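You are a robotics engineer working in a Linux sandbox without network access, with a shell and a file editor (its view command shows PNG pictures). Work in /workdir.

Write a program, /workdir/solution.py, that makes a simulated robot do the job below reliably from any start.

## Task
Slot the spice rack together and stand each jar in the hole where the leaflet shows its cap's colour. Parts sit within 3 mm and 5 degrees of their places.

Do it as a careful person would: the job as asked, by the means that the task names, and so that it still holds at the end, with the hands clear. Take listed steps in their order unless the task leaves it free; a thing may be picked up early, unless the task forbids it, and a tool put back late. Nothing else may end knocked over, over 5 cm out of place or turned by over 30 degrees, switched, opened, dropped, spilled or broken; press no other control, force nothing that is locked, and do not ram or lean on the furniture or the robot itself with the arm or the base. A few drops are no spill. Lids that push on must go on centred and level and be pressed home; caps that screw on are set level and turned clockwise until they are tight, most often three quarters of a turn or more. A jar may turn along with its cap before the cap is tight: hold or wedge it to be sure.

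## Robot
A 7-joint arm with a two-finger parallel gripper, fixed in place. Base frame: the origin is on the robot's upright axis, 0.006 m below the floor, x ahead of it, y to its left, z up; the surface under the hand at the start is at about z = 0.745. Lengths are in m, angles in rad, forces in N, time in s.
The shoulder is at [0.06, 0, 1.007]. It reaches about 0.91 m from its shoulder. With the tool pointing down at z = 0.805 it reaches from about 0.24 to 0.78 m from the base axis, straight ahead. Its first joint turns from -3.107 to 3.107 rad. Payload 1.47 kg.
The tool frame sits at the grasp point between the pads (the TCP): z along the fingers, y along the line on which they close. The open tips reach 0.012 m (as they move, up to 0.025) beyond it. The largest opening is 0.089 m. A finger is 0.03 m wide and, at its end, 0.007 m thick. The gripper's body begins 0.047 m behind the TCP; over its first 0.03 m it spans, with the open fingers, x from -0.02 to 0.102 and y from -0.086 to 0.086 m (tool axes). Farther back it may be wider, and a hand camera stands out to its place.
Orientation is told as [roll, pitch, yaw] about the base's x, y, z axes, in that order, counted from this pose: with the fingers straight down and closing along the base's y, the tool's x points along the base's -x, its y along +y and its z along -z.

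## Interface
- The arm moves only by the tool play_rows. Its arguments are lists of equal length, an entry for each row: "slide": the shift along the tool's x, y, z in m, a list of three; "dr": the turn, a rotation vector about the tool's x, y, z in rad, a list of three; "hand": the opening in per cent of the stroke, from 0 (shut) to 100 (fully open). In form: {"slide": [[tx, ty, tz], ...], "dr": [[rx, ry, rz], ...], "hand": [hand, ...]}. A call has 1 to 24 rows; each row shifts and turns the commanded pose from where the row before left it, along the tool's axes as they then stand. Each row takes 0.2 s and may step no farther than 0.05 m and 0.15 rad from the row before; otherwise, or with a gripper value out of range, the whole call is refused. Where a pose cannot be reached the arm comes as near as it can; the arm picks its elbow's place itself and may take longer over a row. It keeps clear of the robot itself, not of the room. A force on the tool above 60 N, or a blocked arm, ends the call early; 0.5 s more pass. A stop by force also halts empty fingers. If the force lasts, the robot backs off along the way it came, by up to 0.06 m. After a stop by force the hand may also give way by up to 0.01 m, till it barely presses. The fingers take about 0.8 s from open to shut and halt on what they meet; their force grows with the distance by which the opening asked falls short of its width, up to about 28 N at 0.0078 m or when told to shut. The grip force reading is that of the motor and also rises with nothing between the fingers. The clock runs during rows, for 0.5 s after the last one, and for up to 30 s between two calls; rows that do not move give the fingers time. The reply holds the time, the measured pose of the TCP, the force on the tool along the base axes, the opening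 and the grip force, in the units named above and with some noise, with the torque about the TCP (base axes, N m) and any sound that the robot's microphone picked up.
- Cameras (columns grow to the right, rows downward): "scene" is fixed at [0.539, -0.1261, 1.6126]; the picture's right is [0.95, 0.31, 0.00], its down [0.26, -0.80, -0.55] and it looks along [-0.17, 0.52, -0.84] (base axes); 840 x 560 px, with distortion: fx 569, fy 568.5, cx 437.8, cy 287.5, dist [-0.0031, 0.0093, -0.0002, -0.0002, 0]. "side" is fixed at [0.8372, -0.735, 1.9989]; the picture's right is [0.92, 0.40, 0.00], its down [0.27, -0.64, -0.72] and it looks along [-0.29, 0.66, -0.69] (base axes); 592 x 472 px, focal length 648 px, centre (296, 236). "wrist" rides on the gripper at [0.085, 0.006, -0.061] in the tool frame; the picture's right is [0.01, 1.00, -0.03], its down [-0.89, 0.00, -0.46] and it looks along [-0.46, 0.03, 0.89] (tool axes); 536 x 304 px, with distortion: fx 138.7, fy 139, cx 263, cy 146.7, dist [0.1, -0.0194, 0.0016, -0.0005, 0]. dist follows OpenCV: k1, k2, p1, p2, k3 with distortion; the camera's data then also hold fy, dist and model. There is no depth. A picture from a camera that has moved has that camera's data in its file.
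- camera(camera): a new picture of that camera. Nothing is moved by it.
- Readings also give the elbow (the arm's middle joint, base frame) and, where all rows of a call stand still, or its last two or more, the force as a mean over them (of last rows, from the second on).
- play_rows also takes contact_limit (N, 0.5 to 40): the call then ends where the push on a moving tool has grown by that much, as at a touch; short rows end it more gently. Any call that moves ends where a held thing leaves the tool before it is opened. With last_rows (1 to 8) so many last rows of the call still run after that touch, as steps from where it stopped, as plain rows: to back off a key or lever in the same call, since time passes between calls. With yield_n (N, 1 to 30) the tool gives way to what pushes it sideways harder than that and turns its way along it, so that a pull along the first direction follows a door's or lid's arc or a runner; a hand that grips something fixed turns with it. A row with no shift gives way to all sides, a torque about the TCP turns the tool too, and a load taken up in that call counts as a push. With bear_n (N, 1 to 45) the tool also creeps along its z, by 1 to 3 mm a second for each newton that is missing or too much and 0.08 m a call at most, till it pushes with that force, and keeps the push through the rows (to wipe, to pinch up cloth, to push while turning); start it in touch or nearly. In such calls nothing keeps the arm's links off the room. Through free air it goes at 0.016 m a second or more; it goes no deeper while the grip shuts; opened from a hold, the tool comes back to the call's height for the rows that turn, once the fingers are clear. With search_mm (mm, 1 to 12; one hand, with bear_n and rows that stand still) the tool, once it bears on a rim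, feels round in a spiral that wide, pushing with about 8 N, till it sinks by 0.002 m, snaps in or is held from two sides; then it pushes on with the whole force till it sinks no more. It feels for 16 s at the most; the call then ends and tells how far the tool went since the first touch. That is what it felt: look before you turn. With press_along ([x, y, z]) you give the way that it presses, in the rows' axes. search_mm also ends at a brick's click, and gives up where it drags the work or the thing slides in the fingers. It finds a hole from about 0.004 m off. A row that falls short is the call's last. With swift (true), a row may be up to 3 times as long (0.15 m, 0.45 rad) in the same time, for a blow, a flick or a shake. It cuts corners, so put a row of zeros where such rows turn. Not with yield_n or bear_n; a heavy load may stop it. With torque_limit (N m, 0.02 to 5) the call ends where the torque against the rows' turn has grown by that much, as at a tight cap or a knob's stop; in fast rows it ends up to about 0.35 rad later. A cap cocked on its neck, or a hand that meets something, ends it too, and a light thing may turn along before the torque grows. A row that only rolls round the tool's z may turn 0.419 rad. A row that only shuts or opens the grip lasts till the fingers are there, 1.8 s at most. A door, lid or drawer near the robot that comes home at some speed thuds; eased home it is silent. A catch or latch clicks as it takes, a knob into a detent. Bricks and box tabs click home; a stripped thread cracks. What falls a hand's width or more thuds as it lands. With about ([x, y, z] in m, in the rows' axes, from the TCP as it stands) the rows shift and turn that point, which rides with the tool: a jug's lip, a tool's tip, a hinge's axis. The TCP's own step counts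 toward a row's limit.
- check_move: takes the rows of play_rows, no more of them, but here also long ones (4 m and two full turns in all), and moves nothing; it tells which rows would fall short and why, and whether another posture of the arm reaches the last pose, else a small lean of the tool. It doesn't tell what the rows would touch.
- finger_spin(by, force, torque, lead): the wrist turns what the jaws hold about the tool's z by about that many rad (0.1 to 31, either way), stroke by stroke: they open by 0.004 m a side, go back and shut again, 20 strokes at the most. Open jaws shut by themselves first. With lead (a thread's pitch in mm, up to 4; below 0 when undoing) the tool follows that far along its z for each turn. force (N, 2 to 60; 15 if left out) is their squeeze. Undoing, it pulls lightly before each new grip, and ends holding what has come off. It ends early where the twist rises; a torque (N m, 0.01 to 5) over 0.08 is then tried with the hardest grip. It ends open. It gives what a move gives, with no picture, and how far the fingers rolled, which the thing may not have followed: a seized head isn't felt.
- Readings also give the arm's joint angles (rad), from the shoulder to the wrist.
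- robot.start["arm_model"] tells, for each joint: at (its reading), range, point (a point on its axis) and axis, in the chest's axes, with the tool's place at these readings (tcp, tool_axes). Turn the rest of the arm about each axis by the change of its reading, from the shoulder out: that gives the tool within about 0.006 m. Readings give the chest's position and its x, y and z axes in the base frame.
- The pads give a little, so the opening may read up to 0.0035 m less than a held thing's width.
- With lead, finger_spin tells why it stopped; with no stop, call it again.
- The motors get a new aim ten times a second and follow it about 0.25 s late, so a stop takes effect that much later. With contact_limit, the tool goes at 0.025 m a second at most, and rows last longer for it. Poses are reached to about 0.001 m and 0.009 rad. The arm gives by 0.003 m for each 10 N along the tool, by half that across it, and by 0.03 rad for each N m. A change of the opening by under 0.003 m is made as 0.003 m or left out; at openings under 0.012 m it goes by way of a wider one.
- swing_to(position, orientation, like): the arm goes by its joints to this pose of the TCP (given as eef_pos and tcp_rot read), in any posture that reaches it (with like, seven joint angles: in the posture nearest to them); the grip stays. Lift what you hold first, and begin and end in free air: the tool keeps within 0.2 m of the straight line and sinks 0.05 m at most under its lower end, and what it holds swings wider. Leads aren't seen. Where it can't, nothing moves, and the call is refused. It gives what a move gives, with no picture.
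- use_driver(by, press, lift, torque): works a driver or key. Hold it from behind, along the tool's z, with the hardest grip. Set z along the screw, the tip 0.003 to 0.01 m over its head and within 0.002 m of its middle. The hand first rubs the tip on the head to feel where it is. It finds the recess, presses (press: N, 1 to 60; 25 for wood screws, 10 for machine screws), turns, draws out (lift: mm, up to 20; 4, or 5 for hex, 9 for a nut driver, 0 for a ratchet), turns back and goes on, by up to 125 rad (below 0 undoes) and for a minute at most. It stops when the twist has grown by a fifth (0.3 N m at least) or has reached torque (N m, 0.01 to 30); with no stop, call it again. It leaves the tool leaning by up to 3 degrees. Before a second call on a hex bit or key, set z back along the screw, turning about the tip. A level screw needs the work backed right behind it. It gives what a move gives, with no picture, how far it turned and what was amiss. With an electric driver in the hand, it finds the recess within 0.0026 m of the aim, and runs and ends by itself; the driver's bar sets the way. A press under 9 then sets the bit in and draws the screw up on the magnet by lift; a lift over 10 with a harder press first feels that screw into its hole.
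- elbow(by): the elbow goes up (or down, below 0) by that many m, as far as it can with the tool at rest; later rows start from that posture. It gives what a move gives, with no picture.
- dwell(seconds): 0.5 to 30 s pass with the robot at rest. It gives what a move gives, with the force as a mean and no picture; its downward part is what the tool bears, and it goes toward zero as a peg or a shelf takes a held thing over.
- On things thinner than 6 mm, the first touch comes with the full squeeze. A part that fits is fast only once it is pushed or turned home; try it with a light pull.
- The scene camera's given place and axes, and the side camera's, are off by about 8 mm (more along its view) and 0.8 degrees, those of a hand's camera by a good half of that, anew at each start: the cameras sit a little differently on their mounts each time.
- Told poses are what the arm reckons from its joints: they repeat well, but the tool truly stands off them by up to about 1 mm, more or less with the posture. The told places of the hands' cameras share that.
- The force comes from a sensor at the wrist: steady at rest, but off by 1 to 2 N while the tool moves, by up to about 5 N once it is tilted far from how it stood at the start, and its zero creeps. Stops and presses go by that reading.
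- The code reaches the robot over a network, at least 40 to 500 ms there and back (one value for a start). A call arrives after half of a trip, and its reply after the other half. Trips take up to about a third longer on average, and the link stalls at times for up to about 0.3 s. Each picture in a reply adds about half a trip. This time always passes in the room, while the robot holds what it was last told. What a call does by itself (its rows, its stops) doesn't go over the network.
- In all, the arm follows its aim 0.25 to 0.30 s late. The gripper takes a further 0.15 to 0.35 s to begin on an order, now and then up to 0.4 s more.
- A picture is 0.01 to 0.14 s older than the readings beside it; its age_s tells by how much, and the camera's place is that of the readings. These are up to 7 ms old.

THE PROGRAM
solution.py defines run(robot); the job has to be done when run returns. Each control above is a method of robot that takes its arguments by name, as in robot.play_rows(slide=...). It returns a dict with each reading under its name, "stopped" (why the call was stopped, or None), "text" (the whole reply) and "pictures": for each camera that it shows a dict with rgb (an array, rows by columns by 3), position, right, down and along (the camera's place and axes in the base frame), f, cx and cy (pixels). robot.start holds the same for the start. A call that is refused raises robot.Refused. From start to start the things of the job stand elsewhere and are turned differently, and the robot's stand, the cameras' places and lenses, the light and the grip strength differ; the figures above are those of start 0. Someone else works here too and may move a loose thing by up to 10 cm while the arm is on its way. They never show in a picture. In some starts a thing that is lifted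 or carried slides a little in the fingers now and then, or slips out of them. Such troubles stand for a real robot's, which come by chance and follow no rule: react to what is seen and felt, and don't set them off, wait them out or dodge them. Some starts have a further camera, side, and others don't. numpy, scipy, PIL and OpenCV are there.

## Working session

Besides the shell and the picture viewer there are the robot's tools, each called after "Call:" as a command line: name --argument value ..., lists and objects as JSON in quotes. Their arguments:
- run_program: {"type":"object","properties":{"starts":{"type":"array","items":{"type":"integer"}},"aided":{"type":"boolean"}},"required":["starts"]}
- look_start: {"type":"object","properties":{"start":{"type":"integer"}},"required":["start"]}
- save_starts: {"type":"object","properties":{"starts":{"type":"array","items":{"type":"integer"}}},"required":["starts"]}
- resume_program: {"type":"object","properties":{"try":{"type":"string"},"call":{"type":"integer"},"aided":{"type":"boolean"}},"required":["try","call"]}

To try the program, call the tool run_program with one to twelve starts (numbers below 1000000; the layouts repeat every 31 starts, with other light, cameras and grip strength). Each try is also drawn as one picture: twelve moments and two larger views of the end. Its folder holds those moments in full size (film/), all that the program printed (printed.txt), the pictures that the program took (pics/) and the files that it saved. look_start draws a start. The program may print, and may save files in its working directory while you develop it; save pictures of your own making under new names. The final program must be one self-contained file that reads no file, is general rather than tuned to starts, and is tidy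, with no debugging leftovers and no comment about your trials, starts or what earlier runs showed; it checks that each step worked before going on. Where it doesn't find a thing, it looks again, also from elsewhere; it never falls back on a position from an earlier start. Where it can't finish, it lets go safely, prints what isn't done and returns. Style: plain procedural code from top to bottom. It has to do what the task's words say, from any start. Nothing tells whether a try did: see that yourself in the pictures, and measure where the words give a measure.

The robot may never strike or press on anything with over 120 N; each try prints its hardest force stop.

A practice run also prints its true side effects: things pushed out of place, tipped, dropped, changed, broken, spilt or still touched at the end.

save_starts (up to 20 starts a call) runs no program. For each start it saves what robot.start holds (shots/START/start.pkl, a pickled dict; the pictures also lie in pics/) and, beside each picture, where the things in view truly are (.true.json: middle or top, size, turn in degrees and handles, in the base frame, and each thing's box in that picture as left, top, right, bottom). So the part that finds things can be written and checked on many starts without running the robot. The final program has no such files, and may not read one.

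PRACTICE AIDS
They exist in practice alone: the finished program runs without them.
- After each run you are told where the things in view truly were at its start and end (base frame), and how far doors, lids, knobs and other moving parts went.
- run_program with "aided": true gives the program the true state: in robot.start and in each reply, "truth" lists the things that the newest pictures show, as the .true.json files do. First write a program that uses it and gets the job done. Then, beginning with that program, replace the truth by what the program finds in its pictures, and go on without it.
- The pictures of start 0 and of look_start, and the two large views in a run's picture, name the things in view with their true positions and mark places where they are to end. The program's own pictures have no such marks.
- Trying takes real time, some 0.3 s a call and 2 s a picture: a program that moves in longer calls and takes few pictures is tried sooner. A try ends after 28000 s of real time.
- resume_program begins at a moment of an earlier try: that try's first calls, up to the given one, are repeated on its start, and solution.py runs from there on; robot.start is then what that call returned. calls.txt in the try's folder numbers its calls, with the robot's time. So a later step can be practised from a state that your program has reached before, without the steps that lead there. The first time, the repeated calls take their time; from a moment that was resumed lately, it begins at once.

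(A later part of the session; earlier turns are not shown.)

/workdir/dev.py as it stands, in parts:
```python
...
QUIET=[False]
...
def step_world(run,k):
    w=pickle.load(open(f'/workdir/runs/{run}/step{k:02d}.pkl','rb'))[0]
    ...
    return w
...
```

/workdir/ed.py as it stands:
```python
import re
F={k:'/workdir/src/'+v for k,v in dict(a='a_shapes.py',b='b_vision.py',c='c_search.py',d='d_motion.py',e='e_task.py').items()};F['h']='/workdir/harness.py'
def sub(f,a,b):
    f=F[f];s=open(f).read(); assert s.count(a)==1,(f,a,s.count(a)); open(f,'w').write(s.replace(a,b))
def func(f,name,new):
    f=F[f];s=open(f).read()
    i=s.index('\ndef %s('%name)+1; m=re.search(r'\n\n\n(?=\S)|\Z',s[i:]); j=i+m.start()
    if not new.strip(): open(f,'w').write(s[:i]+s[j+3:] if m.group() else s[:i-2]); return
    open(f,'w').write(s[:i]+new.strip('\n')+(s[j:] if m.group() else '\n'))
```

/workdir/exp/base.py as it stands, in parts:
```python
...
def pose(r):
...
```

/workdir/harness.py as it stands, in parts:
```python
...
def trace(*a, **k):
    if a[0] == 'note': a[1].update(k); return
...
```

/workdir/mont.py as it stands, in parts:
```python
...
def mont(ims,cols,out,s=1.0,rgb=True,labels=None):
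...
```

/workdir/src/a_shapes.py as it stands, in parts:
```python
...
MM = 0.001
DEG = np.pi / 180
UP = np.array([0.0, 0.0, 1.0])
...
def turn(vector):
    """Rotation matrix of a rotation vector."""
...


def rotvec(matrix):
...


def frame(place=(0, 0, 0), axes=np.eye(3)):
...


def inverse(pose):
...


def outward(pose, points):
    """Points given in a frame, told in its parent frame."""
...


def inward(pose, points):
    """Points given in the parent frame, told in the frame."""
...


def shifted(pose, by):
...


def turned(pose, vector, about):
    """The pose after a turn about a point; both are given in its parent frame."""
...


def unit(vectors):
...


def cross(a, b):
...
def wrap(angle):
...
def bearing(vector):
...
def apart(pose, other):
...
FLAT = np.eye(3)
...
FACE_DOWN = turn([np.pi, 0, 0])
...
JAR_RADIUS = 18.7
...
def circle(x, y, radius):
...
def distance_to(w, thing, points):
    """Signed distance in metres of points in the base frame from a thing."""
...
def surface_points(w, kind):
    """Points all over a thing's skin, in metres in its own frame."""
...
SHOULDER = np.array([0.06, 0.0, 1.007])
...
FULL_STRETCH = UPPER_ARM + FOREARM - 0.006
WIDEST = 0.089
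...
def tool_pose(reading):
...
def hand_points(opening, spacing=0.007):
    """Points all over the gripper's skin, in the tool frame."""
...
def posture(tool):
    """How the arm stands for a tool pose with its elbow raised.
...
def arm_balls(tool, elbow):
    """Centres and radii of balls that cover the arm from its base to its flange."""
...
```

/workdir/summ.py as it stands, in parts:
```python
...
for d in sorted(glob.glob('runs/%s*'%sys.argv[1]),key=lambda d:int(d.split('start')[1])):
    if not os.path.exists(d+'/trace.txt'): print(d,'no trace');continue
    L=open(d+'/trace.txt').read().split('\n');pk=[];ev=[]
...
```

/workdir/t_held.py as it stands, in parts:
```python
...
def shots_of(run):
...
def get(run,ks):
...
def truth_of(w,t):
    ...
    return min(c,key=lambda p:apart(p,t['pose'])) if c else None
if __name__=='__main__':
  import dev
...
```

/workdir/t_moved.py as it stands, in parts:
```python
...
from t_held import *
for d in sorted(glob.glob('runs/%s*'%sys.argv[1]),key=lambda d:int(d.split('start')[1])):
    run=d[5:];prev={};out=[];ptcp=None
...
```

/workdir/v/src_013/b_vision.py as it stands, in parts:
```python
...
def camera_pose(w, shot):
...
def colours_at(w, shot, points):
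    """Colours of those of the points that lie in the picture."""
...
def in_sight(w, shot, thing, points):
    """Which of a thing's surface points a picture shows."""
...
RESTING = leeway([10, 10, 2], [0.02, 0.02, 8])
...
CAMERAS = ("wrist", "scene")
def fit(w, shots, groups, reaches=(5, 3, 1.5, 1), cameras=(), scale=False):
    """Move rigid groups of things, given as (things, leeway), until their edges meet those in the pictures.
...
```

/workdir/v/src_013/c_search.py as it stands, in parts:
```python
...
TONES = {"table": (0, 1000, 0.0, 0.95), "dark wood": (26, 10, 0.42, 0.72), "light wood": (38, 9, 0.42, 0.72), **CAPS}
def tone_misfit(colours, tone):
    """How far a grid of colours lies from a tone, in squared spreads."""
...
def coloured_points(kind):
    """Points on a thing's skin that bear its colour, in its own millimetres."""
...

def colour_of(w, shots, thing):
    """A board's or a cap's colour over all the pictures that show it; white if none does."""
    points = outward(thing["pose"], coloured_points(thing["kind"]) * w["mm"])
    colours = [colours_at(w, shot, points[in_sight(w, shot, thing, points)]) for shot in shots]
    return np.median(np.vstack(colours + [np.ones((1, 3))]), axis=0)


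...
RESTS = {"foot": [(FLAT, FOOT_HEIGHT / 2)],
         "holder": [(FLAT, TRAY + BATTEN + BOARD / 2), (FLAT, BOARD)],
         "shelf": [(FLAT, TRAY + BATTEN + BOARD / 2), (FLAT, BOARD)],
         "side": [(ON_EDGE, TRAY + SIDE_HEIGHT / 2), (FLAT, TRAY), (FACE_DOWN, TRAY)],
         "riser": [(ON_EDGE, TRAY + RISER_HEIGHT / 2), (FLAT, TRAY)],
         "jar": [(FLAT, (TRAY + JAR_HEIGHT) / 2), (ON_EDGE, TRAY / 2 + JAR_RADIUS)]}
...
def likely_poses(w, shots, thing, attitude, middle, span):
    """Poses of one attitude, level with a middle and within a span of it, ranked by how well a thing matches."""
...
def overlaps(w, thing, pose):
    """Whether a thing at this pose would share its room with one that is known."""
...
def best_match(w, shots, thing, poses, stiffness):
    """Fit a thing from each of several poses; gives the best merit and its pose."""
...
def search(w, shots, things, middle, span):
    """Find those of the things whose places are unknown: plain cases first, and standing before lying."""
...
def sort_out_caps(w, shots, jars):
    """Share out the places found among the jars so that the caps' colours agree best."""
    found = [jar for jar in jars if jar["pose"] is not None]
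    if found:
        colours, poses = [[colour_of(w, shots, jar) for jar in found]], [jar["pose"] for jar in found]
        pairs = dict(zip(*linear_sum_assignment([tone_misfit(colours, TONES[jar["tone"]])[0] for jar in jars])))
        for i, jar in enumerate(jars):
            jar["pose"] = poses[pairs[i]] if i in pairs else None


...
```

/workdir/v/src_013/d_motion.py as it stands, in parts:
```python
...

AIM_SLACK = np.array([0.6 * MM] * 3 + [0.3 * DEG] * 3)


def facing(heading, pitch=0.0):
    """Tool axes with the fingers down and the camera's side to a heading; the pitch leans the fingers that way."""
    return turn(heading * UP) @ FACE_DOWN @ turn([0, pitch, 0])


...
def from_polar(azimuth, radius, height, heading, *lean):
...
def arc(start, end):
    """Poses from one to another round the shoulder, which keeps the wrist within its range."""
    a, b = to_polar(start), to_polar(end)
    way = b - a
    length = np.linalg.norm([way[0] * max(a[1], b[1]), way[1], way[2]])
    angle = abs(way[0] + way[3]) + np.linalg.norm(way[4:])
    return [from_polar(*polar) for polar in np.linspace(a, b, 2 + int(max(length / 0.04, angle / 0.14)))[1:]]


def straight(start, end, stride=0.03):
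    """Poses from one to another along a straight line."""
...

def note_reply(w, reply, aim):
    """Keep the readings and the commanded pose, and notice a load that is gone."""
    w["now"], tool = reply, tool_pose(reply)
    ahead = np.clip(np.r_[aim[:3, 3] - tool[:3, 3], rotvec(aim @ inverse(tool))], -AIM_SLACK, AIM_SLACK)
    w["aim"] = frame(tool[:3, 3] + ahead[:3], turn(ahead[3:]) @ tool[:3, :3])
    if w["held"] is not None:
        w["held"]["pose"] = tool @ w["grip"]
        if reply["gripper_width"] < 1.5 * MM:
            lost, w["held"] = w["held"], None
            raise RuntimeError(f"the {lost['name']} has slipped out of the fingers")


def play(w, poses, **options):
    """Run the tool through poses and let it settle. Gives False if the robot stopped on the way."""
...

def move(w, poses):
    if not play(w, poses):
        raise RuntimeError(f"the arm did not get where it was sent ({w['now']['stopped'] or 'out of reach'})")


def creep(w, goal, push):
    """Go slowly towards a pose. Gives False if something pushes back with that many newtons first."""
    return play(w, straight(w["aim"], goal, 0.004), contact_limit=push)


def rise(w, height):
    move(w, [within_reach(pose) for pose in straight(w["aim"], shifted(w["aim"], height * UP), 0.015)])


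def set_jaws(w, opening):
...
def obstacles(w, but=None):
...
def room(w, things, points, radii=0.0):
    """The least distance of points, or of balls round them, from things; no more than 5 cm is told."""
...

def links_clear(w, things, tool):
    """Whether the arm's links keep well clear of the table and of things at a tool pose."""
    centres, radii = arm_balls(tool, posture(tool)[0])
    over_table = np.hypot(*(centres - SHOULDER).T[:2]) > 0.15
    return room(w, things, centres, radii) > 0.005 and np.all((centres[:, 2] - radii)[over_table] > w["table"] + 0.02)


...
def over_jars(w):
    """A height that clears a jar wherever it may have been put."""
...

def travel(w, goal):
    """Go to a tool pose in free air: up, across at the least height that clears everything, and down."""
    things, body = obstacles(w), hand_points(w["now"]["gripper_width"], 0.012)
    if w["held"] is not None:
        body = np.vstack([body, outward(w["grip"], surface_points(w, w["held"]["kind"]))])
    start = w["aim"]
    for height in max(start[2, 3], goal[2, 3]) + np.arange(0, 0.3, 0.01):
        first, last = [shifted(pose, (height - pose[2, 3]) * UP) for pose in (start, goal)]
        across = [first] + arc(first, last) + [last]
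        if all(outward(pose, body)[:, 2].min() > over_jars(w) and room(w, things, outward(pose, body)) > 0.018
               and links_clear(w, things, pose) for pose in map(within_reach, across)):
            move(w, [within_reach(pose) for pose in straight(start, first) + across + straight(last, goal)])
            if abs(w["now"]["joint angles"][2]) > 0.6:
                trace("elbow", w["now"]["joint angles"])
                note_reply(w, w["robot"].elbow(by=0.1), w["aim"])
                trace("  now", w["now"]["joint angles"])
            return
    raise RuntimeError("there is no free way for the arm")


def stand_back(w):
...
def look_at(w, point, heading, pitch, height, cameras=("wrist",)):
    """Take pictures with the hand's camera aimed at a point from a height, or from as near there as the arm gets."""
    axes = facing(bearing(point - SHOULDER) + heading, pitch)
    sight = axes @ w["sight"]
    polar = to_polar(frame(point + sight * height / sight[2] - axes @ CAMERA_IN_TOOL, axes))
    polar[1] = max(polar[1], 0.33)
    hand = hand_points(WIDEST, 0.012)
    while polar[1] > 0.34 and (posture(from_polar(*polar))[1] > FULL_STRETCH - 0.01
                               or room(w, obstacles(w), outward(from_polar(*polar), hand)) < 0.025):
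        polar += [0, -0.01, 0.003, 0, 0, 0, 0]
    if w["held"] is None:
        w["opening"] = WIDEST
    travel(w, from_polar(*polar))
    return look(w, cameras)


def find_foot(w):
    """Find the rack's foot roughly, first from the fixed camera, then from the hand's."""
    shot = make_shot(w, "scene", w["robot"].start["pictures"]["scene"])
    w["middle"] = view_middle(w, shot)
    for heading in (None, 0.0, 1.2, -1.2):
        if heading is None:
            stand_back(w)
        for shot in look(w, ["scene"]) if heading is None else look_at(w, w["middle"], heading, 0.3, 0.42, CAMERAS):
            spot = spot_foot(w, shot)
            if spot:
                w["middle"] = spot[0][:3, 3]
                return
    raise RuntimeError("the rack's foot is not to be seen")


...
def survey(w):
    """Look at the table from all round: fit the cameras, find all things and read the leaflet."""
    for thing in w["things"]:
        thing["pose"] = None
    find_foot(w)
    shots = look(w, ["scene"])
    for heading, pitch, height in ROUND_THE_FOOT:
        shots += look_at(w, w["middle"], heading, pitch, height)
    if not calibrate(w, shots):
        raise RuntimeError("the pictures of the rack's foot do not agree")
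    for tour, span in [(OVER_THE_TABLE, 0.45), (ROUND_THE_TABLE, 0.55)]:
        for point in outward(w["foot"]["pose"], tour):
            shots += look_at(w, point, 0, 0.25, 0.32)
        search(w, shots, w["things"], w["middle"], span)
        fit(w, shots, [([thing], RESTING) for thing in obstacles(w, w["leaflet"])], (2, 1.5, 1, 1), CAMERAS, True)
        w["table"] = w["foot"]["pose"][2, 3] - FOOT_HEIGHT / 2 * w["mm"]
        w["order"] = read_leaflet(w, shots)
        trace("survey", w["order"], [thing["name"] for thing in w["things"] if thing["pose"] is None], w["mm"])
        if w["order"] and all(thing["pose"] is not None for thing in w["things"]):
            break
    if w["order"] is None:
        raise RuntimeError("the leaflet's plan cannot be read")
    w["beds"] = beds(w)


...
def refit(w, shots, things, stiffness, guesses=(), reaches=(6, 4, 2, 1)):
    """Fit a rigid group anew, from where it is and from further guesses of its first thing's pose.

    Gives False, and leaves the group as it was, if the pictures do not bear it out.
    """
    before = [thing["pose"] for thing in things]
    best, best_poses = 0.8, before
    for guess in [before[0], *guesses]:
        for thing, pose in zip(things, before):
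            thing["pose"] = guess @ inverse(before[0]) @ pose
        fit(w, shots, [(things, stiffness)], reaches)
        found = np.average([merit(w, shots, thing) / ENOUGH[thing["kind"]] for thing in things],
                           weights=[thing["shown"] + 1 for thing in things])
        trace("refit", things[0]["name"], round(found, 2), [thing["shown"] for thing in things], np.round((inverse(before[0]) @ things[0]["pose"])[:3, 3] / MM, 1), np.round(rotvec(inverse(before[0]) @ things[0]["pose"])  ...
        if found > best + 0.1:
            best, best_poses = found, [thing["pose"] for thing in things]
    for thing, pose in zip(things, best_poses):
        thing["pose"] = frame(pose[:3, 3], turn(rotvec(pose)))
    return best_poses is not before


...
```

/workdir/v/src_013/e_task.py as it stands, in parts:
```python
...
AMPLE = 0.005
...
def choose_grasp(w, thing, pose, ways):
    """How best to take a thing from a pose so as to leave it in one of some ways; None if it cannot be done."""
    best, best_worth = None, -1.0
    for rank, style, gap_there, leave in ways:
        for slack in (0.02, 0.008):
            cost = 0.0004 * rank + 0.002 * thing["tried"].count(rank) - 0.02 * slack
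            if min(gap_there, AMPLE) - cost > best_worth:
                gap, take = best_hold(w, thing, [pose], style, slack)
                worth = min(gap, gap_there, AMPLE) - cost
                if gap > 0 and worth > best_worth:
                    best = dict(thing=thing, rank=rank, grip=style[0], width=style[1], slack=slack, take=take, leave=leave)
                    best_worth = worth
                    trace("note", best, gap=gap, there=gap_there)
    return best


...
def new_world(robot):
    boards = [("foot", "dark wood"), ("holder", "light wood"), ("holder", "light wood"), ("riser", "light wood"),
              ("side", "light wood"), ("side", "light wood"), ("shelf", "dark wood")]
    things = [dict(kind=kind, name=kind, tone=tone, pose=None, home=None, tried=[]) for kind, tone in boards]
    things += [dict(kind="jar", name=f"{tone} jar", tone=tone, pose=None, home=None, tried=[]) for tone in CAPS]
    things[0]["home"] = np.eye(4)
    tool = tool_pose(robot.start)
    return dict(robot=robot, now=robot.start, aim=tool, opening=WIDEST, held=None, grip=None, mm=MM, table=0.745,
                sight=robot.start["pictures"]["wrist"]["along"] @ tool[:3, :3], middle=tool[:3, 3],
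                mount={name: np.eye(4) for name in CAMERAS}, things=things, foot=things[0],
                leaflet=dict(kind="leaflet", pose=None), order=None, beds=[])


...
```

View /workdir/v/a.png

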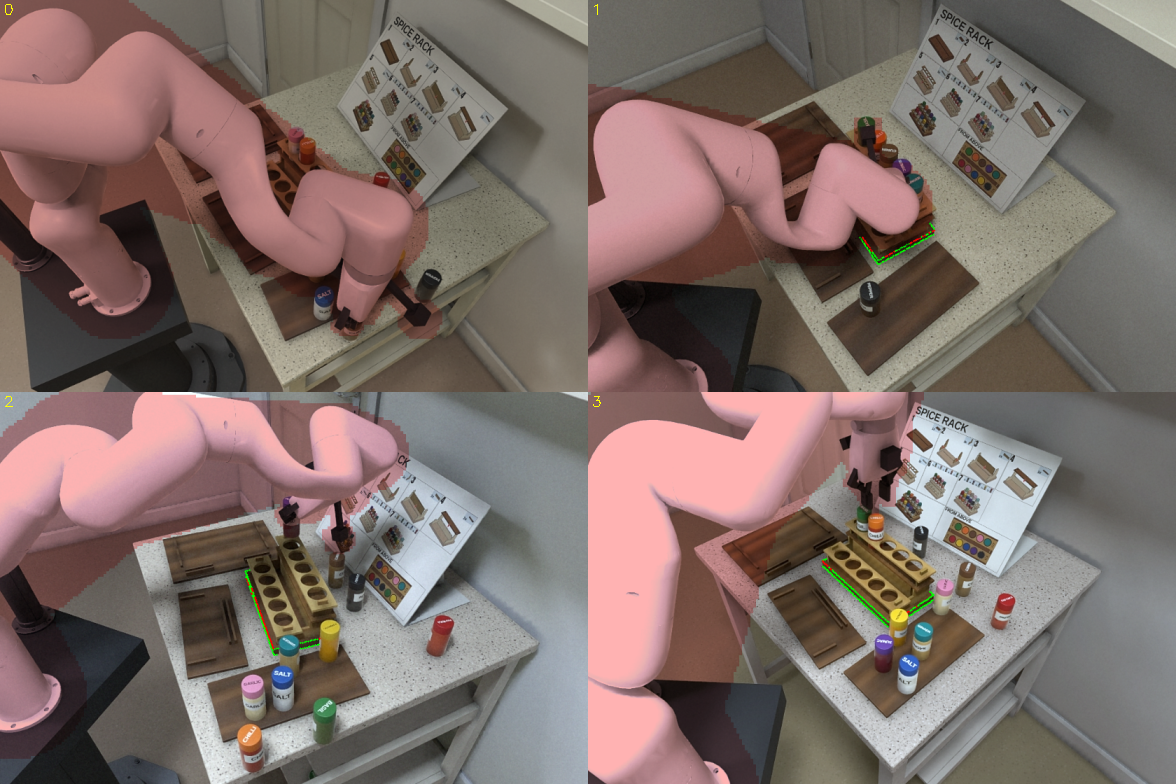

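```bash
cd /workdir && cat > /tmp/e.py <<'E'
import sys;sys.path.insert(0,'/workdir')
from ed import *
sub('d','''AIM_SLACK = np.array([0.6 * MM] * 3 + [0.3 * DEG] * 3)
''','''AIM_SLACK = np.array([0.6 * MM] * 3 + [0.3 * DEG] * 3)

# A wall cabinet hangs over the back of the table: its underside above the table, and how far its front lies behind
# the rack's foot at the least, and behind the leaflet.
CABINET_HEIGHT = 0.55
CABINET_BEHIND = {"foot": 0.1, "leaflet": -0.14}
''')
sub('d','max(length / 0.04, angle / 0.14)','max(length / 0.034, angle / 0.135)')
func('d','note_reply','''
def note_reply(w, reply, aim):
    """Keep the readings and the commanded pose, and notice a load that is gone."""
    w["now"], tool = reply, tool_pose(reply)
    ahead = np.clip(np.r_[aim[:3, 3] - tool[:3, 3], rotvec(aim @ inverse(tool))], -AIM_SLACK, AIM_SLACK)
    w["aim"] = frame(tool[:3, 3] + ahead[:3], turn(ahead[3:]) @ tool[:3, :3])
    load = w["held"]
    if load is not None:
        load["pose"] = tool @ w["grip"]
        if reply["gripper_width"] < 1.5 * MM or "left the tool" in (reply["stopped"] or ""):
            load["pose"] = w["held"] = None
            raise RuntimeError(f"the {load['name']} has slipped out of the fingers")
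''')
func('d','move','''
def move(w, poses):
    """Run the tool through poses in free air; if it is stopped, it backs off along the way that it came."""
    poses = [w["aim"]] + [pose for a, b in zip([w["aim"]] + poses, poses) for pose in straight(a, b, 0.036)]
    if not play(w, poses[1:]):
        why = w["now"]["stopped"] or "out of reach"
        reached = np.argmin([apart(pose, w["aim"]) for pose in poses])
        play(w, straight(w["aim"], poses[max(reached - 1, 0)]))
        raise RuntimeError(f"the arm did not get where it was sent ({why})")
''')
func('d','rise','''
def rise(w, height):
    move(w, [eased(w, pose) for pose in straight(w["aim"], shifted(w["aim"], height * UP), 0.015)])
''')
func('d','links_clear','''
def mind_cabinet(w, kind, pose):
    """Set the wall cabinet's lower front edge by where the foot or the leaflet is seen."""
    along = pose[:3, 0] * np.copysign(1, cross(pose[:3, 0], pose[:3, 3])[2])
    level = frame(np.r_[pose[:2, 3], w["table"]], turn(bearing(along) * UP))
    w["cabinet"] = level @ frame([0, CABINET_BEHIND[kind], CABINET_HEIGHT])


def headroom(w, tool):
    """How far the arm stays under the wall cabinet, or under a steep slope in front of it, at a tool pose."""
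    centres, radii = arm_balls(tool, posture(tool)[0])
    x, y, z = inward(w["cabinet"], centres).T
    return np.min(1.5 * np.maximum(-y - 0.1 * np.abs(x) - radii, 0) - z - radii)


def links_clear(w, things, tool):
    """Whether the arm's links keep well clear of the table, the cabinet and things at a tool pose."""
    centres, radii = arm_balls(tool, posture(tool)[0])
    lowest = (centres[:, 2] - radii)[np.hypot(*(centres - SHOULDER).T[:2]) > 0.15]
    return room(w, things, centres, radii) > 0.005 and np.all(lowest > w["table"] + 0.02) and headroom(w, tool) >= 0
''')
func('d','within_reach','''
def eased(w, tool):
    """A tool pose in free air, drawn in, leant or lowered until the arm gets there with its wrist bent and free."""
    for count in range(100):
        _, stretch, bend, _ = posture(tool)
        inwards = unit((SHOULDER - tool[:3, 3]) * [1, 1, 0])
        lean = 1.5 * DEG * cross(UP, inwards)
        if stretch > FULL_STRETCH + 0.002:
            tool = shifted(tool, 0.003 * inwards)
        elif bend < 0.12:
            tool = turned(tool, -lean, tool[:3, 3])
        elif headroom(w, tool) >= 0:
            break
        elif count < 14 and bend > 0.3:
            tool = turned(tool, lean, tool[:3, 3])
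        else:
            tool = shifted(tool, -0.003 * UP)
    return tool
''')
func('d','travel','''
def travel(w, goal):
    """Go to a tool pose in free air: up, across at the least height that clears everything, and down."""
    things, body = obstacles(w), hand_points(w["now"]["gripper_width"], 0.012)
    if w["held"] is not None:
        body = np.vstack([body, outward(w["grip"], surface_points(w, w["held"]["kind"]))])
    start = w["aim"]
    for height in max(start[2, 3], goal[2, 3]) + np.arange(0, 0.3, 0.01):
        first, last = [shifted(pose, (height - pose[2, 3]) * UP) for pose in (start, goal)]
        across = arc(first, last)
        if all(outward(pose, body)[:, 2].min() > over_jars(w) and room(w, things, outward(pose, body)) > 0.018
               and links_clear(w, things, pose) for pose in (eased(w, pose) for pose in [first] + across)):
            move(w, [eased(w, pose) for pose in straight(start, first) + across + [last] + straight(last, goal)])
            if abs(w["now"]["joint angles"][2]) > 0.6:
                trace("elbow", w["now"]["joint angles"])
                note_reply(w, w["robot"].elbow(by=0.1), w["aim"])
                trace("  now", w["now"]["joint angles"])
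            return
    raise RuntimeError("there is no free way for the arm")
''')
sub('d','straight(start, first) + across + [last] + straight(last, goal)])','way])')
sub('d','''            move(w, [eased(w, pose) for pose in way])''','''            way = straight(start, first) + [first] + across + [last] + straight(last, goal)
            move(w, [eased(w, pose) for pose in way])''')
sub('d','''    while polar[1] > 0.34 and (posture(from_polar(*polar))[1] > FULL_STRETCH - 0.01
                               or room(w, obstacles(w), outward(from_polar(*polar), hand)) < 0.025):
        polar += [0, -0.01, 0.003, 0, 0, 0, 0]
    if w["held"] is None:
        w["opening"] = WIDEST
    travel(w, from_polar(*polar))
''','''    for back in np.arange(0, polar[1] - 0.325, 0.01):
        tool = from_polar(*polar + [0, -back, 0.3 * back, 0, 0, 0, 0])
        if (posture(tool)[1] < FULL_STRETCH - 0.01 and headroom(w, tool) > 0
                and room(w, obstacles(w), outward(tool, hand)) > 0.025):
            break
    if w["held"] is None:
        w["opening"] = WIDEST
    travel(w, tool)
''')
sub('d','''                w["middle"] = spot[0][:3, 3]
''','''                w["middle"] = spot[0][:3, 3]
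                mind_cabinet(w, "foot", spot[0])
''')
sub('d','''        trace("survey", w''','''        if w["order"]:
            mind_cabinet(w, "leaflet", w["leaflet"]["pose"])
        trace("survey", w''')
sub('d','''        if found > best + 0.1:
            best, best_poses''','''        doubt = 0.1 if best_poses is before else 0.05 + 2 / np.sqrt(1 + sum(thing["shown"] for thing in things))
        if found > best + doubt:
            best, best_poses''')
sub('e','''leaflet=dict(kind="leaflet", pose=None), order=None''','''leaflet=dict(kind="leaflet", pose=None), cabinet=frame(9 * UP), order=None''')
sub('e','''    boards = [("foot", "dark wood"), ("holder", "light wood"), ("holder", "light wood"), ("riser", "light wood"),
              ("side", "light wood"), ("side", "light wood"), ("shelf", "dark wood")]''','''    boards = [("foot", "dark wood"), ("side", "light wood"), ("side", "light wood"), ("riser", "light wood"),
              ("holder", "light wood"), ("holder", "light wood"), ("shelf", "dark wood")]''')
sub('e','if min(gap_there, AMPLE) - cost','if min(1.5 * gap_there, AMPLE) - cost')
sub('e','worth = min(gap, gap_there, AMPLE)','worth = min(gap, 1.5 * gap_there, AMPLE)')
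func('c','colour_of','''
def colours_of(w, shots, thing):
    """The colours that the pictures show on a board or a cap; white if they show none of it."""
    points = outward(thing["pose"], coloured_points(thing["kind"]) * w["mm"])
    return np.vstack([colours_at(w, shot, points[in_sight(w, shot, thing, points)]) for shot in shots] + [np.ones(3)])
''')
func('c','merit','''
def shows_holes(w, shots, board):
    """Whether a board that has just been fitted fits about as well with a holder's round holes."""
    as_fitted = dict(board)
    board["kind"] = "holder"
    fit(w, shots, [([board], RESTING)], (2, 1))
    support = board["support"]
    board.update(as_fitted)
    return support > 0.8 * board["support"]


def merit(w, shots, thing):
    """How well a thing that has just been fitted is borne out by its edges and, away from glare, by its colour."""
    if thing["kind"] == "shelf" and thing["home"] is None and shows_holes(w, shots, thing):
        return 0.0
    misfit = np.percentile(tone_misfit([colours_of(w, shots, thing)], TONES[thing["tone"]]), 30)
    return thing["support"] * np.exp(-misfit / 30)
''')
sub('c','''        colours, poses = [[colour_of(w, shots, jar) for jar in found]], [jar["pose"] for jar in found]
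''','''        colours = [[np.median(colours_of(w, shots, jar), axis=0) for jar in found]]
        poses = [jar["pose"] for jar in found]
''')
E
python3 /tmp/e.py; cat > t_x.py <<'E'
from t_held import *
QUIET[0]=True
def ratio(w,S,t):
    k=dict(t);r=[]
    for kind in('shelf','holder'):
        t['kind']=kind;fit(w,S,[([t],RESTING)],(2,1));r.append(t['support'])
    t.update(k);return round(r[1]/(r[0]+1e-6),2)
R={}
for d in sorted(glob.glob('runs/01[23]*')):
    run=d[5:]
    if run=='013_start0':continue
    c=pickle.load(open(d+'/step01.pkl','rb'))[1];c7=pickle.load(open(d+'/step07.pkl','rb'))[1]
    w0,S=get(run,[k for k in shots_of(run) if 2<k<=c]);w=step_world(run,1)
    for t in w['things']:
        if t['kind'] in('shelf','holder'): R.setdefault('survey '+t['kind'],[]).append(ratio(w,S,t))
    ks=shots_of(run)
    for k in ks:
        if c<k<c7 and k+1 in ks:
            w,S=get(run,[k,k+1])
            for t in w['things']:
                if t['kind'] in('shelf','holder') and t['home'] is None and np.linalg.norm(t['pose'][:2,3]-w['now']['eef_pos'][:2])<0.035 and t['tried']:
                    R.setdefault(('held ' if t is w['held'] else 'near ')+t['kind'],[]).append(ratio(w,S,t))
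for k,v in sorted(R.items()): print(k,len(v),np.percentile(v,[0,5,50,95,100]))
E
python3 t_x.py
```

```text
held holder 23 [1.04  1.062 1.13  1.198 1.23 ]
held shelf 12 [0.4   0.4   0.43  0.478 0.5  ]
near holder 46 [1.    1.022 1.09  1.157 1.22 ]
near shelf 24 [0.31  0.431 0.47  0.508 0.52 ]
survey holder 24 [1.07  1.07  1.1   1.167 1.22 ]
survey shelf 12 [0.47  0.475 0.515 0.554 0.56 ]
```

```bash
cd /workdir && cat > t_survey.py <<'E'
"""t_survey.py PREFIX : replay the survey's first search on saved shots"""
from t_held import *
import dev,re
from multiprocessing import Pool
def one(d):
    run=d[5:];log=[]
    dev.trace=lambda *a,**k:log.append(a)
    c=int(re.search(r'\[(\d+)\] survey',open(d+'/trace.txt').read())[1])
    w,S=get(run,[k for k in shots_of(run) if 2<k<=c])
    order=['foot','side','riser','holder','shelf','jar'];w['things'].sort(key=lambda t:order.index(t['kind']))
    search(w,S,w['things'],w['middle'],0.45)
    fit(w,S,[([t],RESTING) for t in obstacles(w,w['leaflet'])],(2,1.5,1,1),CAMERAS,True)
    bad=[];lo={}
    for t in w['things']:
        if t['pose'] is None: bad.append(t['name']+' NONE');continue
        T=truth_of(w,t)
        if T is not None and apart(T,t['pose'])>0.003: bad.append('%s %.0f'%(t['name'],apart(T,t['pose'])/MM))
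        lo[t['kind']]=min(lo.get(t['kind'],1),round(float(merit(w,S,t)),2))
    return run,bad,lo
if __name__=='__main__':
    cv2.setNumThreads(1)
    for r in Pool(2).imap(one,sorted(glob.glob('runs/%s*'%sys.argv[1]))): print(*r,flush=True)
E
OMP_NUM_THREADS=1 OPENBLAS_NUM_THREADS=1 timeout 570 python3 t_survey.py "01[23]"
```

```text
012_start3 [] {'foot': 0.84, 'side': 0.69, 'riser': 0.8, 'holder': 0.78, 'shelf': 0.8, 'jar': 0.7}
012_start6 [] {'foot': 0.91, 'side': 0.75, 'riser': 0.79, 'holder': 0.84, 'shelf': 0.81, 'jar': 0.79}
013_start0 [] {'foot': 0.86, 'side': 0.68, 'riser': 0.85, 'holder': 0.83, 'shelf': 0.74, 'jar': 0.66}
013_start1 [] {'foot': 0.86, 'side': 0.71, 'riser': 0.78, 'holder': 0.77, 'shelf': 0.75, 'jar': 0.62}
013_start10 ['purple jar NONE'] {'foot': 0.87, 'side': 0.55, 'riser': 0.89, 'holder': 0.8, 'shelf': 0.75, 'jar': 0.71}
013_start11 [] {'foot': 0.88, 'side': 0.75, 'riser': 0.83, 'holder': 0.79, 'shelf': 0.8, 'jar': 0.73}
013_start14 [] {'foot': 0.93, 'side': 0.76, 'riser': 0.86, 'holder': 0.79, 'shelf': 0.88, 'jar': 0.79}
013_start15 [] {'foot': 0.88, 'side': 0.73, 'riser': 0.86, 'holder': 0.8, 'shelf': 0.81, 'jar': 0.8}
013_start4 [] {'foot': 0.88, 'side': 0.51, 'riser': 0.89, 'holder': 0.78, 'shelf': 0.84, 'jar': 0.76}
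013_start5 ['riser NONE'] {'foot': 0.88, 'side': 0.78, 'holder': 0.84, 'shelf': 0.89, 'jar': 0.79}
013_start7 [] {'foot': 0.82, 'side': 0.58, 'riser': 0.84, 'holder': 0.78, 'shelf': 0.82, 'jar': 0.7}
013_start8 [] {'foot': 0.89, 'side': 0.67, 'riser': 0.85, 'holder': 0.82, 'shelf': 0.85, 'jar': 0.78}
013_start9 [] {'foot': 0.83, 'side': 0.72, 'riser': 0.83, 'holder': 0.81, 'shelf': 0.81, 'jar': 0.56}
```

```bash
cd /workdir && grep "match riser" runs/013_start5/trace.txt; grep "match purple" runs/013_start10/trace.txt; sed -n '/STEP 17/,/STOP rank 11/p' runs/013_start7/trace.txt | cut -c1-140; sed -n '/STEP 12/,/STEP 13/p' runs/013_start7/trace.txt | grep -v "refit\|match" | cut -c1-140; cat t_plan.py
```

```text
[32] match riser [0.31 0.23]
[32] match riser [0.16 0.17]
[32] match riser [0.26 0.21 0.19]
[32] match riser [0.16 0.17]
[44] match riser [0.82 0.18 0.31]
[30] match purple jar [0.31 0.01 0.31]
[30] match purple jar [0.27 0.19 0.11 0.12 0.19 0.04 0.19 0.28 0.22 0.14 0.1  0.04]
[30] match purple jar [0.06 0.   0.05]
[30] match purple jar [0.27 0.19 0.11 0.12 0.19 0.04 0.19 0.28 0.22 0.14 0.1  0.04]
[42] match purple jar [0.   0.   0.03]
[42] match purple jar [0.25 0.15 0.   0.06 0.08 0.   0.43 0.79 0.09 0.1  0.1  0.07]
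[531] STEP 17 brown jar real 1404 cpu 157 sim 1102 [0.913, 0.211, 0.422, 1.798, -0.094, 1.15, -1.201]
[531] plan brown jar None
[531] SETBACK there is no way to take hold of the brown jar
[537] elbow [0.726, 0.469, 0.74, 1.562, -0.353, 1.136, 0.229]
[538]   now [0.85, 0.426, 0.576, 1.567, -0.26, 1.117, 0.173]
[540] elbow [0.691, -0.138, 0.637, 2.438, 0.199, 0.321, -0.124]
[541]   now [0.691, -0.138, 0.637, 2.438, 0.199, 0.323, -0.124]
[543] elbow [0.93, 0.274, 0.648, 1.723, -0.169, 1.204, -1.18]
[544]   now [0.93, 0.274, 0.648, 1.723, -0.169, 1.204, -1.18]
[545] refit foot 1.26 [627, 513, 927, 11, 116, 171, 394] [-0.  -0.1 -0. ] [ 0.   0.  -0.1]
[545] refit foot 1.27 [627, 514, 927, 11, 116, 171, 393] [-0.  0. -0.] [0. 0. 0.]
[545] refit brown jar 1.11 [231] [-0.8 -0.   1.8] [ 0.  -0.3  0. ]
[545] plan brown jar None
[545] SETBACK there is no way to take hold of the brown jar
[549] elbow [0.712, 0.401, 0.731, 1.595, -0.274, 1.25, 1.489]
[550]   now [0.895, 0.351, 0.497, 1.599, -0.169, 1.234, 1.422]
[552] elbow [0.948, 0.513, 0.744, 1.501, -0.377, 1.164, 0.241]
[553]   now [1.054, 0.473, 0.595, 1.506, -0.288, 1.145, 0.188]
[555] elbow [0.848, -0.103, 0.681, 2.409, 0.161, 0.314, -0.103]
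[556]   now [0.848, -0.103, 0.681, 2.409, 0.161, 0.314, -0.103]
[558] elbow [1.134, 0.312, 0.661, 1.679, -0.202, 1.215, -1.159]
[559]   now [1.134, 0.312, 0.661, 1.679, -0.202, 1.215, -1.159]
[560] refit foot 1.29 [727, 563, 870, 13, 95, 194, 494] [ 0.  -0.4  0. ] [-0.  -0.   0.1]
[560] refit foot 1.29 [727, 563, 870, 13, 95, 194, 494] [-0. -0.  0.] [-0. -0. -0.]
[560] refit brown jar 0.2 [225] [0.5 2.7 0.1] [ 0.  -0.3  0. ]
[560] match brown jar [0.29 0.07 0.09]
[560] match brown jar [0.46 0.79 0.76 0.02 0.73 0.65 0.25 0.   0.   0.29 0.32 0.22]
[560] plan brown jar STOP rank 11 gap 8.8 there 11.8 slack 0.02 take [ 1.18  0.66  0.77 -1.63 -0.17  0.  ] leave [1.66 0.57 0.78 0.71 0.01 0
[391] STEP 12 red jar real 1087 cpu 111 sim 826 [0.538, 0.297, 0.527, 1.742, -0.168, 1.148, 1.698]
[391] plan red jar direct rank 3 gap 12.0 there 12.0 slack 0.02 take [ 0.75  0.72  0.83 -0.04 -0.   -0.35] leave [ 1.35  0.5   0.84 -0.01  0
[398] gripped 0.0364 0.0349 [-0.1, 1.2, 1.8] [-0.24, 0.05, -0.07]
[400] STOPPED stopped in row 10: the arm was blocked (hand on something outside); the commanded pose is now the measured one
[400] SETBACK the arm did not get where it was sent (stopped in row 10: the arm was blocked (hand on something outside); the commanded pose 
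[402] elbow [0.956, 0.374, 0.771, 2.054, -0.675, 0.595, 0.859]
[403]   now [1.131, 0.323, 0.579, 2.066, -0.552, 0.553, 0.777]
[420] elbow [0.604, 0.803, 0.616, 0.892, -0.426, 1.553, -1.171]
[421]   now [0.688, 0.766, 0.424, 0.899, -0.286, 1.529, -1.225]
[422] plan red jar direct rank 0 gap 12.0 there 6.7 slack 0.02 take [ 1.67  0.57  0.82 -0.37  0.    0.02] leave [ 1.35  0.51  0.83  0.16  0.
[429] gripped 0.0364 0.0349 [-0.5, 0.6, 1.2] [-0.08, -0.09, -0.02]
[435] peck True [[-0.3, -0.3, 22.1], [-0.5, -0.4, 27.5]] [-0.4, -0.1, 0.5] [0.02, -0.07, -0.03]
[436] down [0.4 0.5 0. ] [-0.6, -0.2, 1.6] [-0.01, -0.09, -0.03]
[440] sits red jar [ 0.1  0.1 -0.5] [-0.2  0.3  0. ]
[440] STEP 13 blue jar real 1199 cpu 126 sim 928 [0.934, 0.246, 0.447, 1.946, -0.124, 1.011, -0.07]
from dev import *
for run in sys.argv[1:]:
  for f in sorted(glob.glob(f'runs/{run}/step*.pkl')):
    k=int(f[-6:-4]);w=step_world(run,k)
    name,home,_=steps(w)[k-1]
    thing=min((t for t in loose(w) if t['name']==name),key=lambda t:apart(t['pose'],home_pose(w,home)))
    t=time.time();p=plan_move(w,thing,home_pose(w,home))
    print(run,k,name.ljust(10),plan_text(p),'' if p is None or apart(p['leave']@p['grip'],home_pose(w,home))<.01 else 'STOP','%.1fs'%(time.time()-t))
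```

```bash
cd /workdir && cat > t_x.py <<'E'
from t_held import *
QUIET[0]=True
for run,a,b,name in [('013_start10',2,30,'purple jar'),('012_start6',2,28,'green jar'),('013_start7',531,545,'brown jar'),('013_start7',545,560,'brown jar'),('013_start5',2,32,'riser')]:
    w,S=get(run,[k for k in shots_of(run) if a<k<=b])
    if a==2: w=dict(step_world(run,1),truth=w['truth'])
    t=[t for t in w['things'] if t['name']==name][0]
    T=truth_of(w,t)
    if T is None: T=t['pose']
    print(run,name,len(S),np.round(inward(w['foot']['pose'],T[:3,3])/MM), np.round((T[:3,3]-w['middle'])/MM))
    t['pose']=None
    att,h=RESTS[t['kind']][t['kind']=='jar']
    P=[p for p in likely_poses(w,S,t,att,np.r_[w['middle'][:2],w['table']+h*w['mm']],0.45) if not overlaps(w,t,p)]
    ax=2 if t['kind']=='jar' else 0
    for i,p in enumerate(P[:12]):
        if apart(p,T)<0.08: print('  ',i,np.round(inward(T,p[:3,3])/MM),round(wrap(bearing(p[:,ax])-bearing(T[:,ax]))/DEG))
    print('  from truth',[round(best_match(w,S,t,[T@frame(axes=x)],RESTING)[0],2) for x in (FLAT,FACE_DOWN)],t['shown'])
E
python3 t_x.py
```

```text
013_start10 purple jar 13 [289. 149.  10.] [ 293. -137.    7.]
   0 [-17.   4. -16.] 138
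   1 [-11.   4. -72.] 25
   2 [ 30.   4. -68.] -38
   3 [ 9.  4. -7.] -176
   4 [-28.   4. -33.] 104
   5 [-28.   4. -61.] 53
  from truth [np.float64(0.11), np.float64(0.83)] 418
012_start6 green jar 12 [ 201. -232.    9.] [ -48. -297.    3.]
   0 [ 2.  4. 10.] -4
   1 [11.  4. 72.] -163
   2 [27.  4. 27.] -59
   3 [29.  4. 47.] -102
   4 [-30.   4.  41.] 87
   9 [ 38.   4. -21.] -65
  from truth [np.float64(0.8), np.float64(0.61)] 447
013_start7 brown jar 5 [-32. 131.  11.] [ 36. 128. -10.]
   0 [-0.  2. -4.] 0
  from truth [np.float64(0.77), np.float64(0.68)] 240
013_start7 brown jar 5 [-32. 131.  11.] [ 36. 128. -10.]
   0 [ 1.  2. -1.] 0
  from truth [np.float64(0.78), np.float64(0.72)] 230
013_start5 riser 14 [290. -26.  29.] [ -68. -298.   28.]
   5 [-1. -1. -4.] 0
  from truth [np.float64(0.83), np.float64(0.83)] 804
```

```bash
cd /workdir && cat > t_x.py <<'E'
from t_held import *
QUIET[0]=True
R={};ims=[]
for d in sorted(glob.glob('runs/01[23]*')):
    run=d[5:]
    if run=='013_start0':continue
    c=pickle.load(open(d+'/step01.pkl','rb'))[1]
    w0,S=get(run,[k for k in shots_of(run) if 2<k<=c]);w=step_world(run,1)
    for t in w['things'][7:]:
        p=t['pose'];m=[best_match(w,S,t,[p@frame(axes=x)],RESTING)[0] for x in (FLAT,FACE_DOWN)];t['pose']=p
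        R.setdefault(t['tone'],[]).append(m[0]-m[1])
for k,v in R.items(): print(k.ljust(7),np.round(np.sort(v),2))
for run,k in [('013_start7',562),('013_start7',579),('013_start7',596)]:
    ks=[j for j in shots_of(run) if j>=k][:1];w,S=get(run,ks)
    ims.append(cv2.resize(np.clip(S[0]['image'][60:260,170:370]*200,0,255).astype(np.uint8),None,fx=2.5,fy=2.5,interpolation=cv2.INTER_CUBIC))
mont(ims,3,'v/a.png',1)
E
python3 t_x.py
```

```text
red     [0.08 0.08 0.09 0.09 0.1  0.11 0.12 0.17 0.19 0.2  0.21 0.27]
orange  [0.22 0.23 0.26 0.27 0.27 0.28 0.29 0.31 0.32 0.33 0.34 0.36]
yellow  [0.22 0.23 0.23 0.24 0.25 0.29 0.29 0.3  0.31 0.31 0.38 0.39]
green   [0.21 0.28 0.29 0.34 0.34 0.36 0.37 0.39 0.4  0.46 0.51 0.58]
teal    [0.77 0.81 0.81 0.82 0.83 0.84 0.85 0.85 0.85 0.89 0.9  0.9 ]
blue    [0.77 0.8  0.81 0.81 0.81 0.83 0.84 0.84 0.86 0.89 0.9  0.9 ]
purple  [0.69 0.75 0.75 0.75 0.79 0.8  0.81 0.82 0.86 0.86 0.87 0.87]
pink    [0.42 0.42 0.42 0.43 0.43 0.46 0.47 0.5  0.5  0.51 0.52 0.53]
brown   [-0.    0.01  0.03  0.04  0.04  0.05  0.05  0.1   0.1   0.1   0.11  0.19]
black   [-0.03 -0.03 -0.03 -0.03 -0.01 -0.    0.01  0.01  0.02  0.02  0.03  0.11]
```

View /workdir/v/a.png

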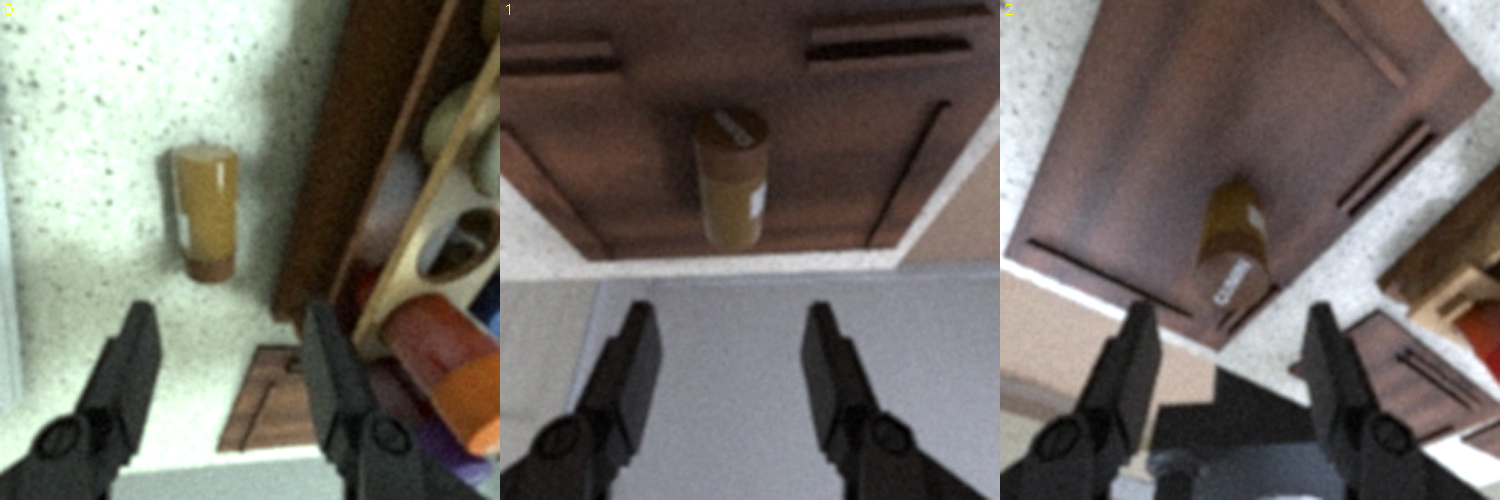

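```bash
cd /workdir && cat > t_x.py <<'E'
from t_held import *
QUIET[0]=True
R={}
def band(w,S,t,z):
    pts=outward(t['pose'],np.vstack([np.c_[circle(0,0,JAR_RADIUS),np.full(32,z+dz)] for dz in(-3,3)])*w['mm'])
    return np.log(np.median(np.vstack([colours_at(w,s,pts[in_sight(w,s,t,pts)]) for s in S]),axis=0))
for d in sorted(glob.glob('runs/01[23]*')):
    run=d[5:]
    c=pickle.load(open(d+'/step01.pkl','rb'))[1]
    w0,S=get(run,[k for k in shots_of(run) if 2<k<=c]);w=step_world(run,1)
    for t in w['things'][7:]:
        x=band(w,S,t,33.5)-band(w,S,t,-33.5)
        if abs(t['pose'][2,2])<0.5: print(run,t['name'],x[0]-x[1],x[2]-x[1],x[1])
        R.setdefault(t['tone'],[]).append([x[0]-x[1],x[2]-x[1],x[1]])
for k,v in R.items(): print(k.ljust(7),'R/G',np.round(np.percentile(np.array(v)[:,0],[0,50,100]),2),'B/G',np.round(np.percentile(np.array(v)[:,1],[0,50,100]),2),'G',np.round(np.percentile(np.array(v)[:,2],[0,50,100]),2))
E
python3 t_x.py
```

```text
012_start6 green jar -0.45573992 -0.11916053 0.21848154
013_start10 purple jar -0.15652484 0.50494415 -0.01698029
red     R/G [0.   0.56 0.7 ] B/G [-0.05  0.05  0.13] G [-0.61 -0.38  0.21]
orange  R/G [-0.04  0.19  0.44] B/G [-0.93 -0.5  -0.23] G [-0.25  0.04  0.74]
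yellow  R/G [-0.17 -0.13 -0.08] B/G [-0.75 -0.5  -0.21] G [0.37 0.48 0.61]
green   R/G [-0.58 -0.46 -0.3 ] B/G [-0.38 -0.26 -0.02] G [-0.2   0.06  0.62]
teal    R/G [-0.91 -0.77 -0.61] B/G [0.26 0.37 0.54] G [-0.28  0.17  0.3 ]
blue    R/G [-0.46 -0.32 -0.24] B/G [0.39 0.5  0.62] G [-0.55 -0.34 -0.12]
purple  R/G [-0.33 -0.02  0.19] B/G [0.5  0.68 0.78] G [-0.4  -0.02  0.64]
pink    R/G [0.22 0.29 0.39] B/G [0.26 0.33 0.4 ] G [-0.18  0.07  0.22]
brown   R/G [0.   0.15 0.2 ] B/G [-0.13 -0.07  0.21] G [-0.46 -0.25  0.01]
black   R/G [-0.2  -0.01  0.05] B/G [-0.    0.05  0.22] G [-0.54 -0.37  0.37]
```

```bash
cd /workdir && python3 - <<'E'
s=open('t_x.py').read()
s=s.replace("pts[in_sight(w,s,t,pts)]","pts[in_sight(w,s,t,pts)&(distance_to(w,t,pts+0.004*unit(camera_pose(w,s)[:3,3]-pts))>0.002)]")
s+='''
print(np.round(np.array(R['black']).T,2));print(np.round(np.array(R['brown']).T,2));print(np.round(np.array(R['red']).T,2))
ims=[]
for run in ['013_start1','013_start4','013_start8','013_start9','013_start14']:
  for k in shots_of(run):
    w,n,p=pickle.load(open(f'runs/{run}/shot{k:03d}.pkl','rb'))
    t=[t for t in w['things'] if t['name']=='black jar'][0]
    if n=='wrist' and t['tried']:
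        w,S=get(run,[k+3]);ims.append(cv2.resize(np.clip(S[0]['image'][90:290,200:330]*230,0,255).astype(np.uint8),None,fx=2,fy=2,interpolation=cv2.INTER_CUBIC));break
mont(ims,5,'v/a.png',1)
'''
open('t_x.py','w').write(s)
E
python3 t_x.py 2>&1 | tail -22
```

```text
012_start6 green jar -0.620296 -0.22635984 0.18928432
013_start10 purple jar -0.19780582 0.5856513 0.04509759
red     R/G [0.41 0.59 0.78] B/G [-0.    0.12  0.18] G [-0.57 -0.44  0.18]
orange  R/G [-0.62  0.16  0.3 ] B/G [-1.07 -0.68 -0.13] G [0.1  0.35 1.66]
yellow  R/G [-0.32 -0.17 -0.07] B/G [-0.78 -0.39  0.12] G [0.42 0.59 0.97]
green   R/G [-0.7  -0.52 -0.44] B/G [-0.45 -0.26  0.41] G [0.   0.19 0.93]
teal    R/G [-1.17 -0.92 -0.84] B/G [0.28 0.54 0.7 ] G [-0.33  0.24  0.45]
blue    R/G [-0.5  -0.41 -0.34] B/G [0.49 0.61 0.69] G [-0.66 -0.39 -0.27]
purple  R/G [-0.51 -0.09  0.17] B/G [0.59 0.72 2.11] G [-0.18  0.05  0.97]
pink    R/G [0.31 0.35 0.47] B/G [0.35 0.45 0.57] G [-0.26  0.06  0.23]
brown   R/G [-0.06  0.15  0.2 ] B/G [-0.13 -0.06  0.43] G [-0.45 -0.22  0.2 ]
black   R/G [-0.36 -0.    0.04] B/G [-0.    0.07  0.34] G [-0.61 -0.36  0.38]
[[ 0.    0.04  0.02 -0.02  0.01 -0.01 -0.36 -0.05  0.02 -0.   -0.21 -0.14  0.02]
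 [ 0.1  -0.    0.07  0.01  0.03  0.07  0.28  0.12  0.    0.04  0.34  0.27  0.05]
 [-0.44 -0.36 -0.44 -0.34 -0.61 -0.34  0.38 -0.12 -0.45 -0.37  0.34  0.19 -0.44]]
[[ 0.07  0.17 -0.06  0.13  0.14  0.15  0.15  0.15  0.17  0.13  0.2   0.16  0.17]
 [ 0.18 -0.06  0.43 -0.09 -0.03 -0.1  -0.03 -0.09  0.01 -0.01 -0.13 -0.1  -0.06]
 [-0.45 -0.18  0.2  -0.2  -0.28 -0.19 -0.22 -0.16 -0.17 -0.24 -0.33 -0.23 -0.29]]
[[ 0.78  0.64  0.57  0.54  0.57  0.41  0.67  0.51  0.59  0.65  0.66  0.68  0.54]
 [ 0.12  0.12  0.09  0.01  0.18  0.14  0.15 -0.    0.12  0.08  0.16  0.    0.06]
 [-0.57 -0.45 -0.46 -0.44 -0.38  0.18 -0.42 -0.23 -0.44 -0.57 -0.5  -0.37 -0.34]]
```

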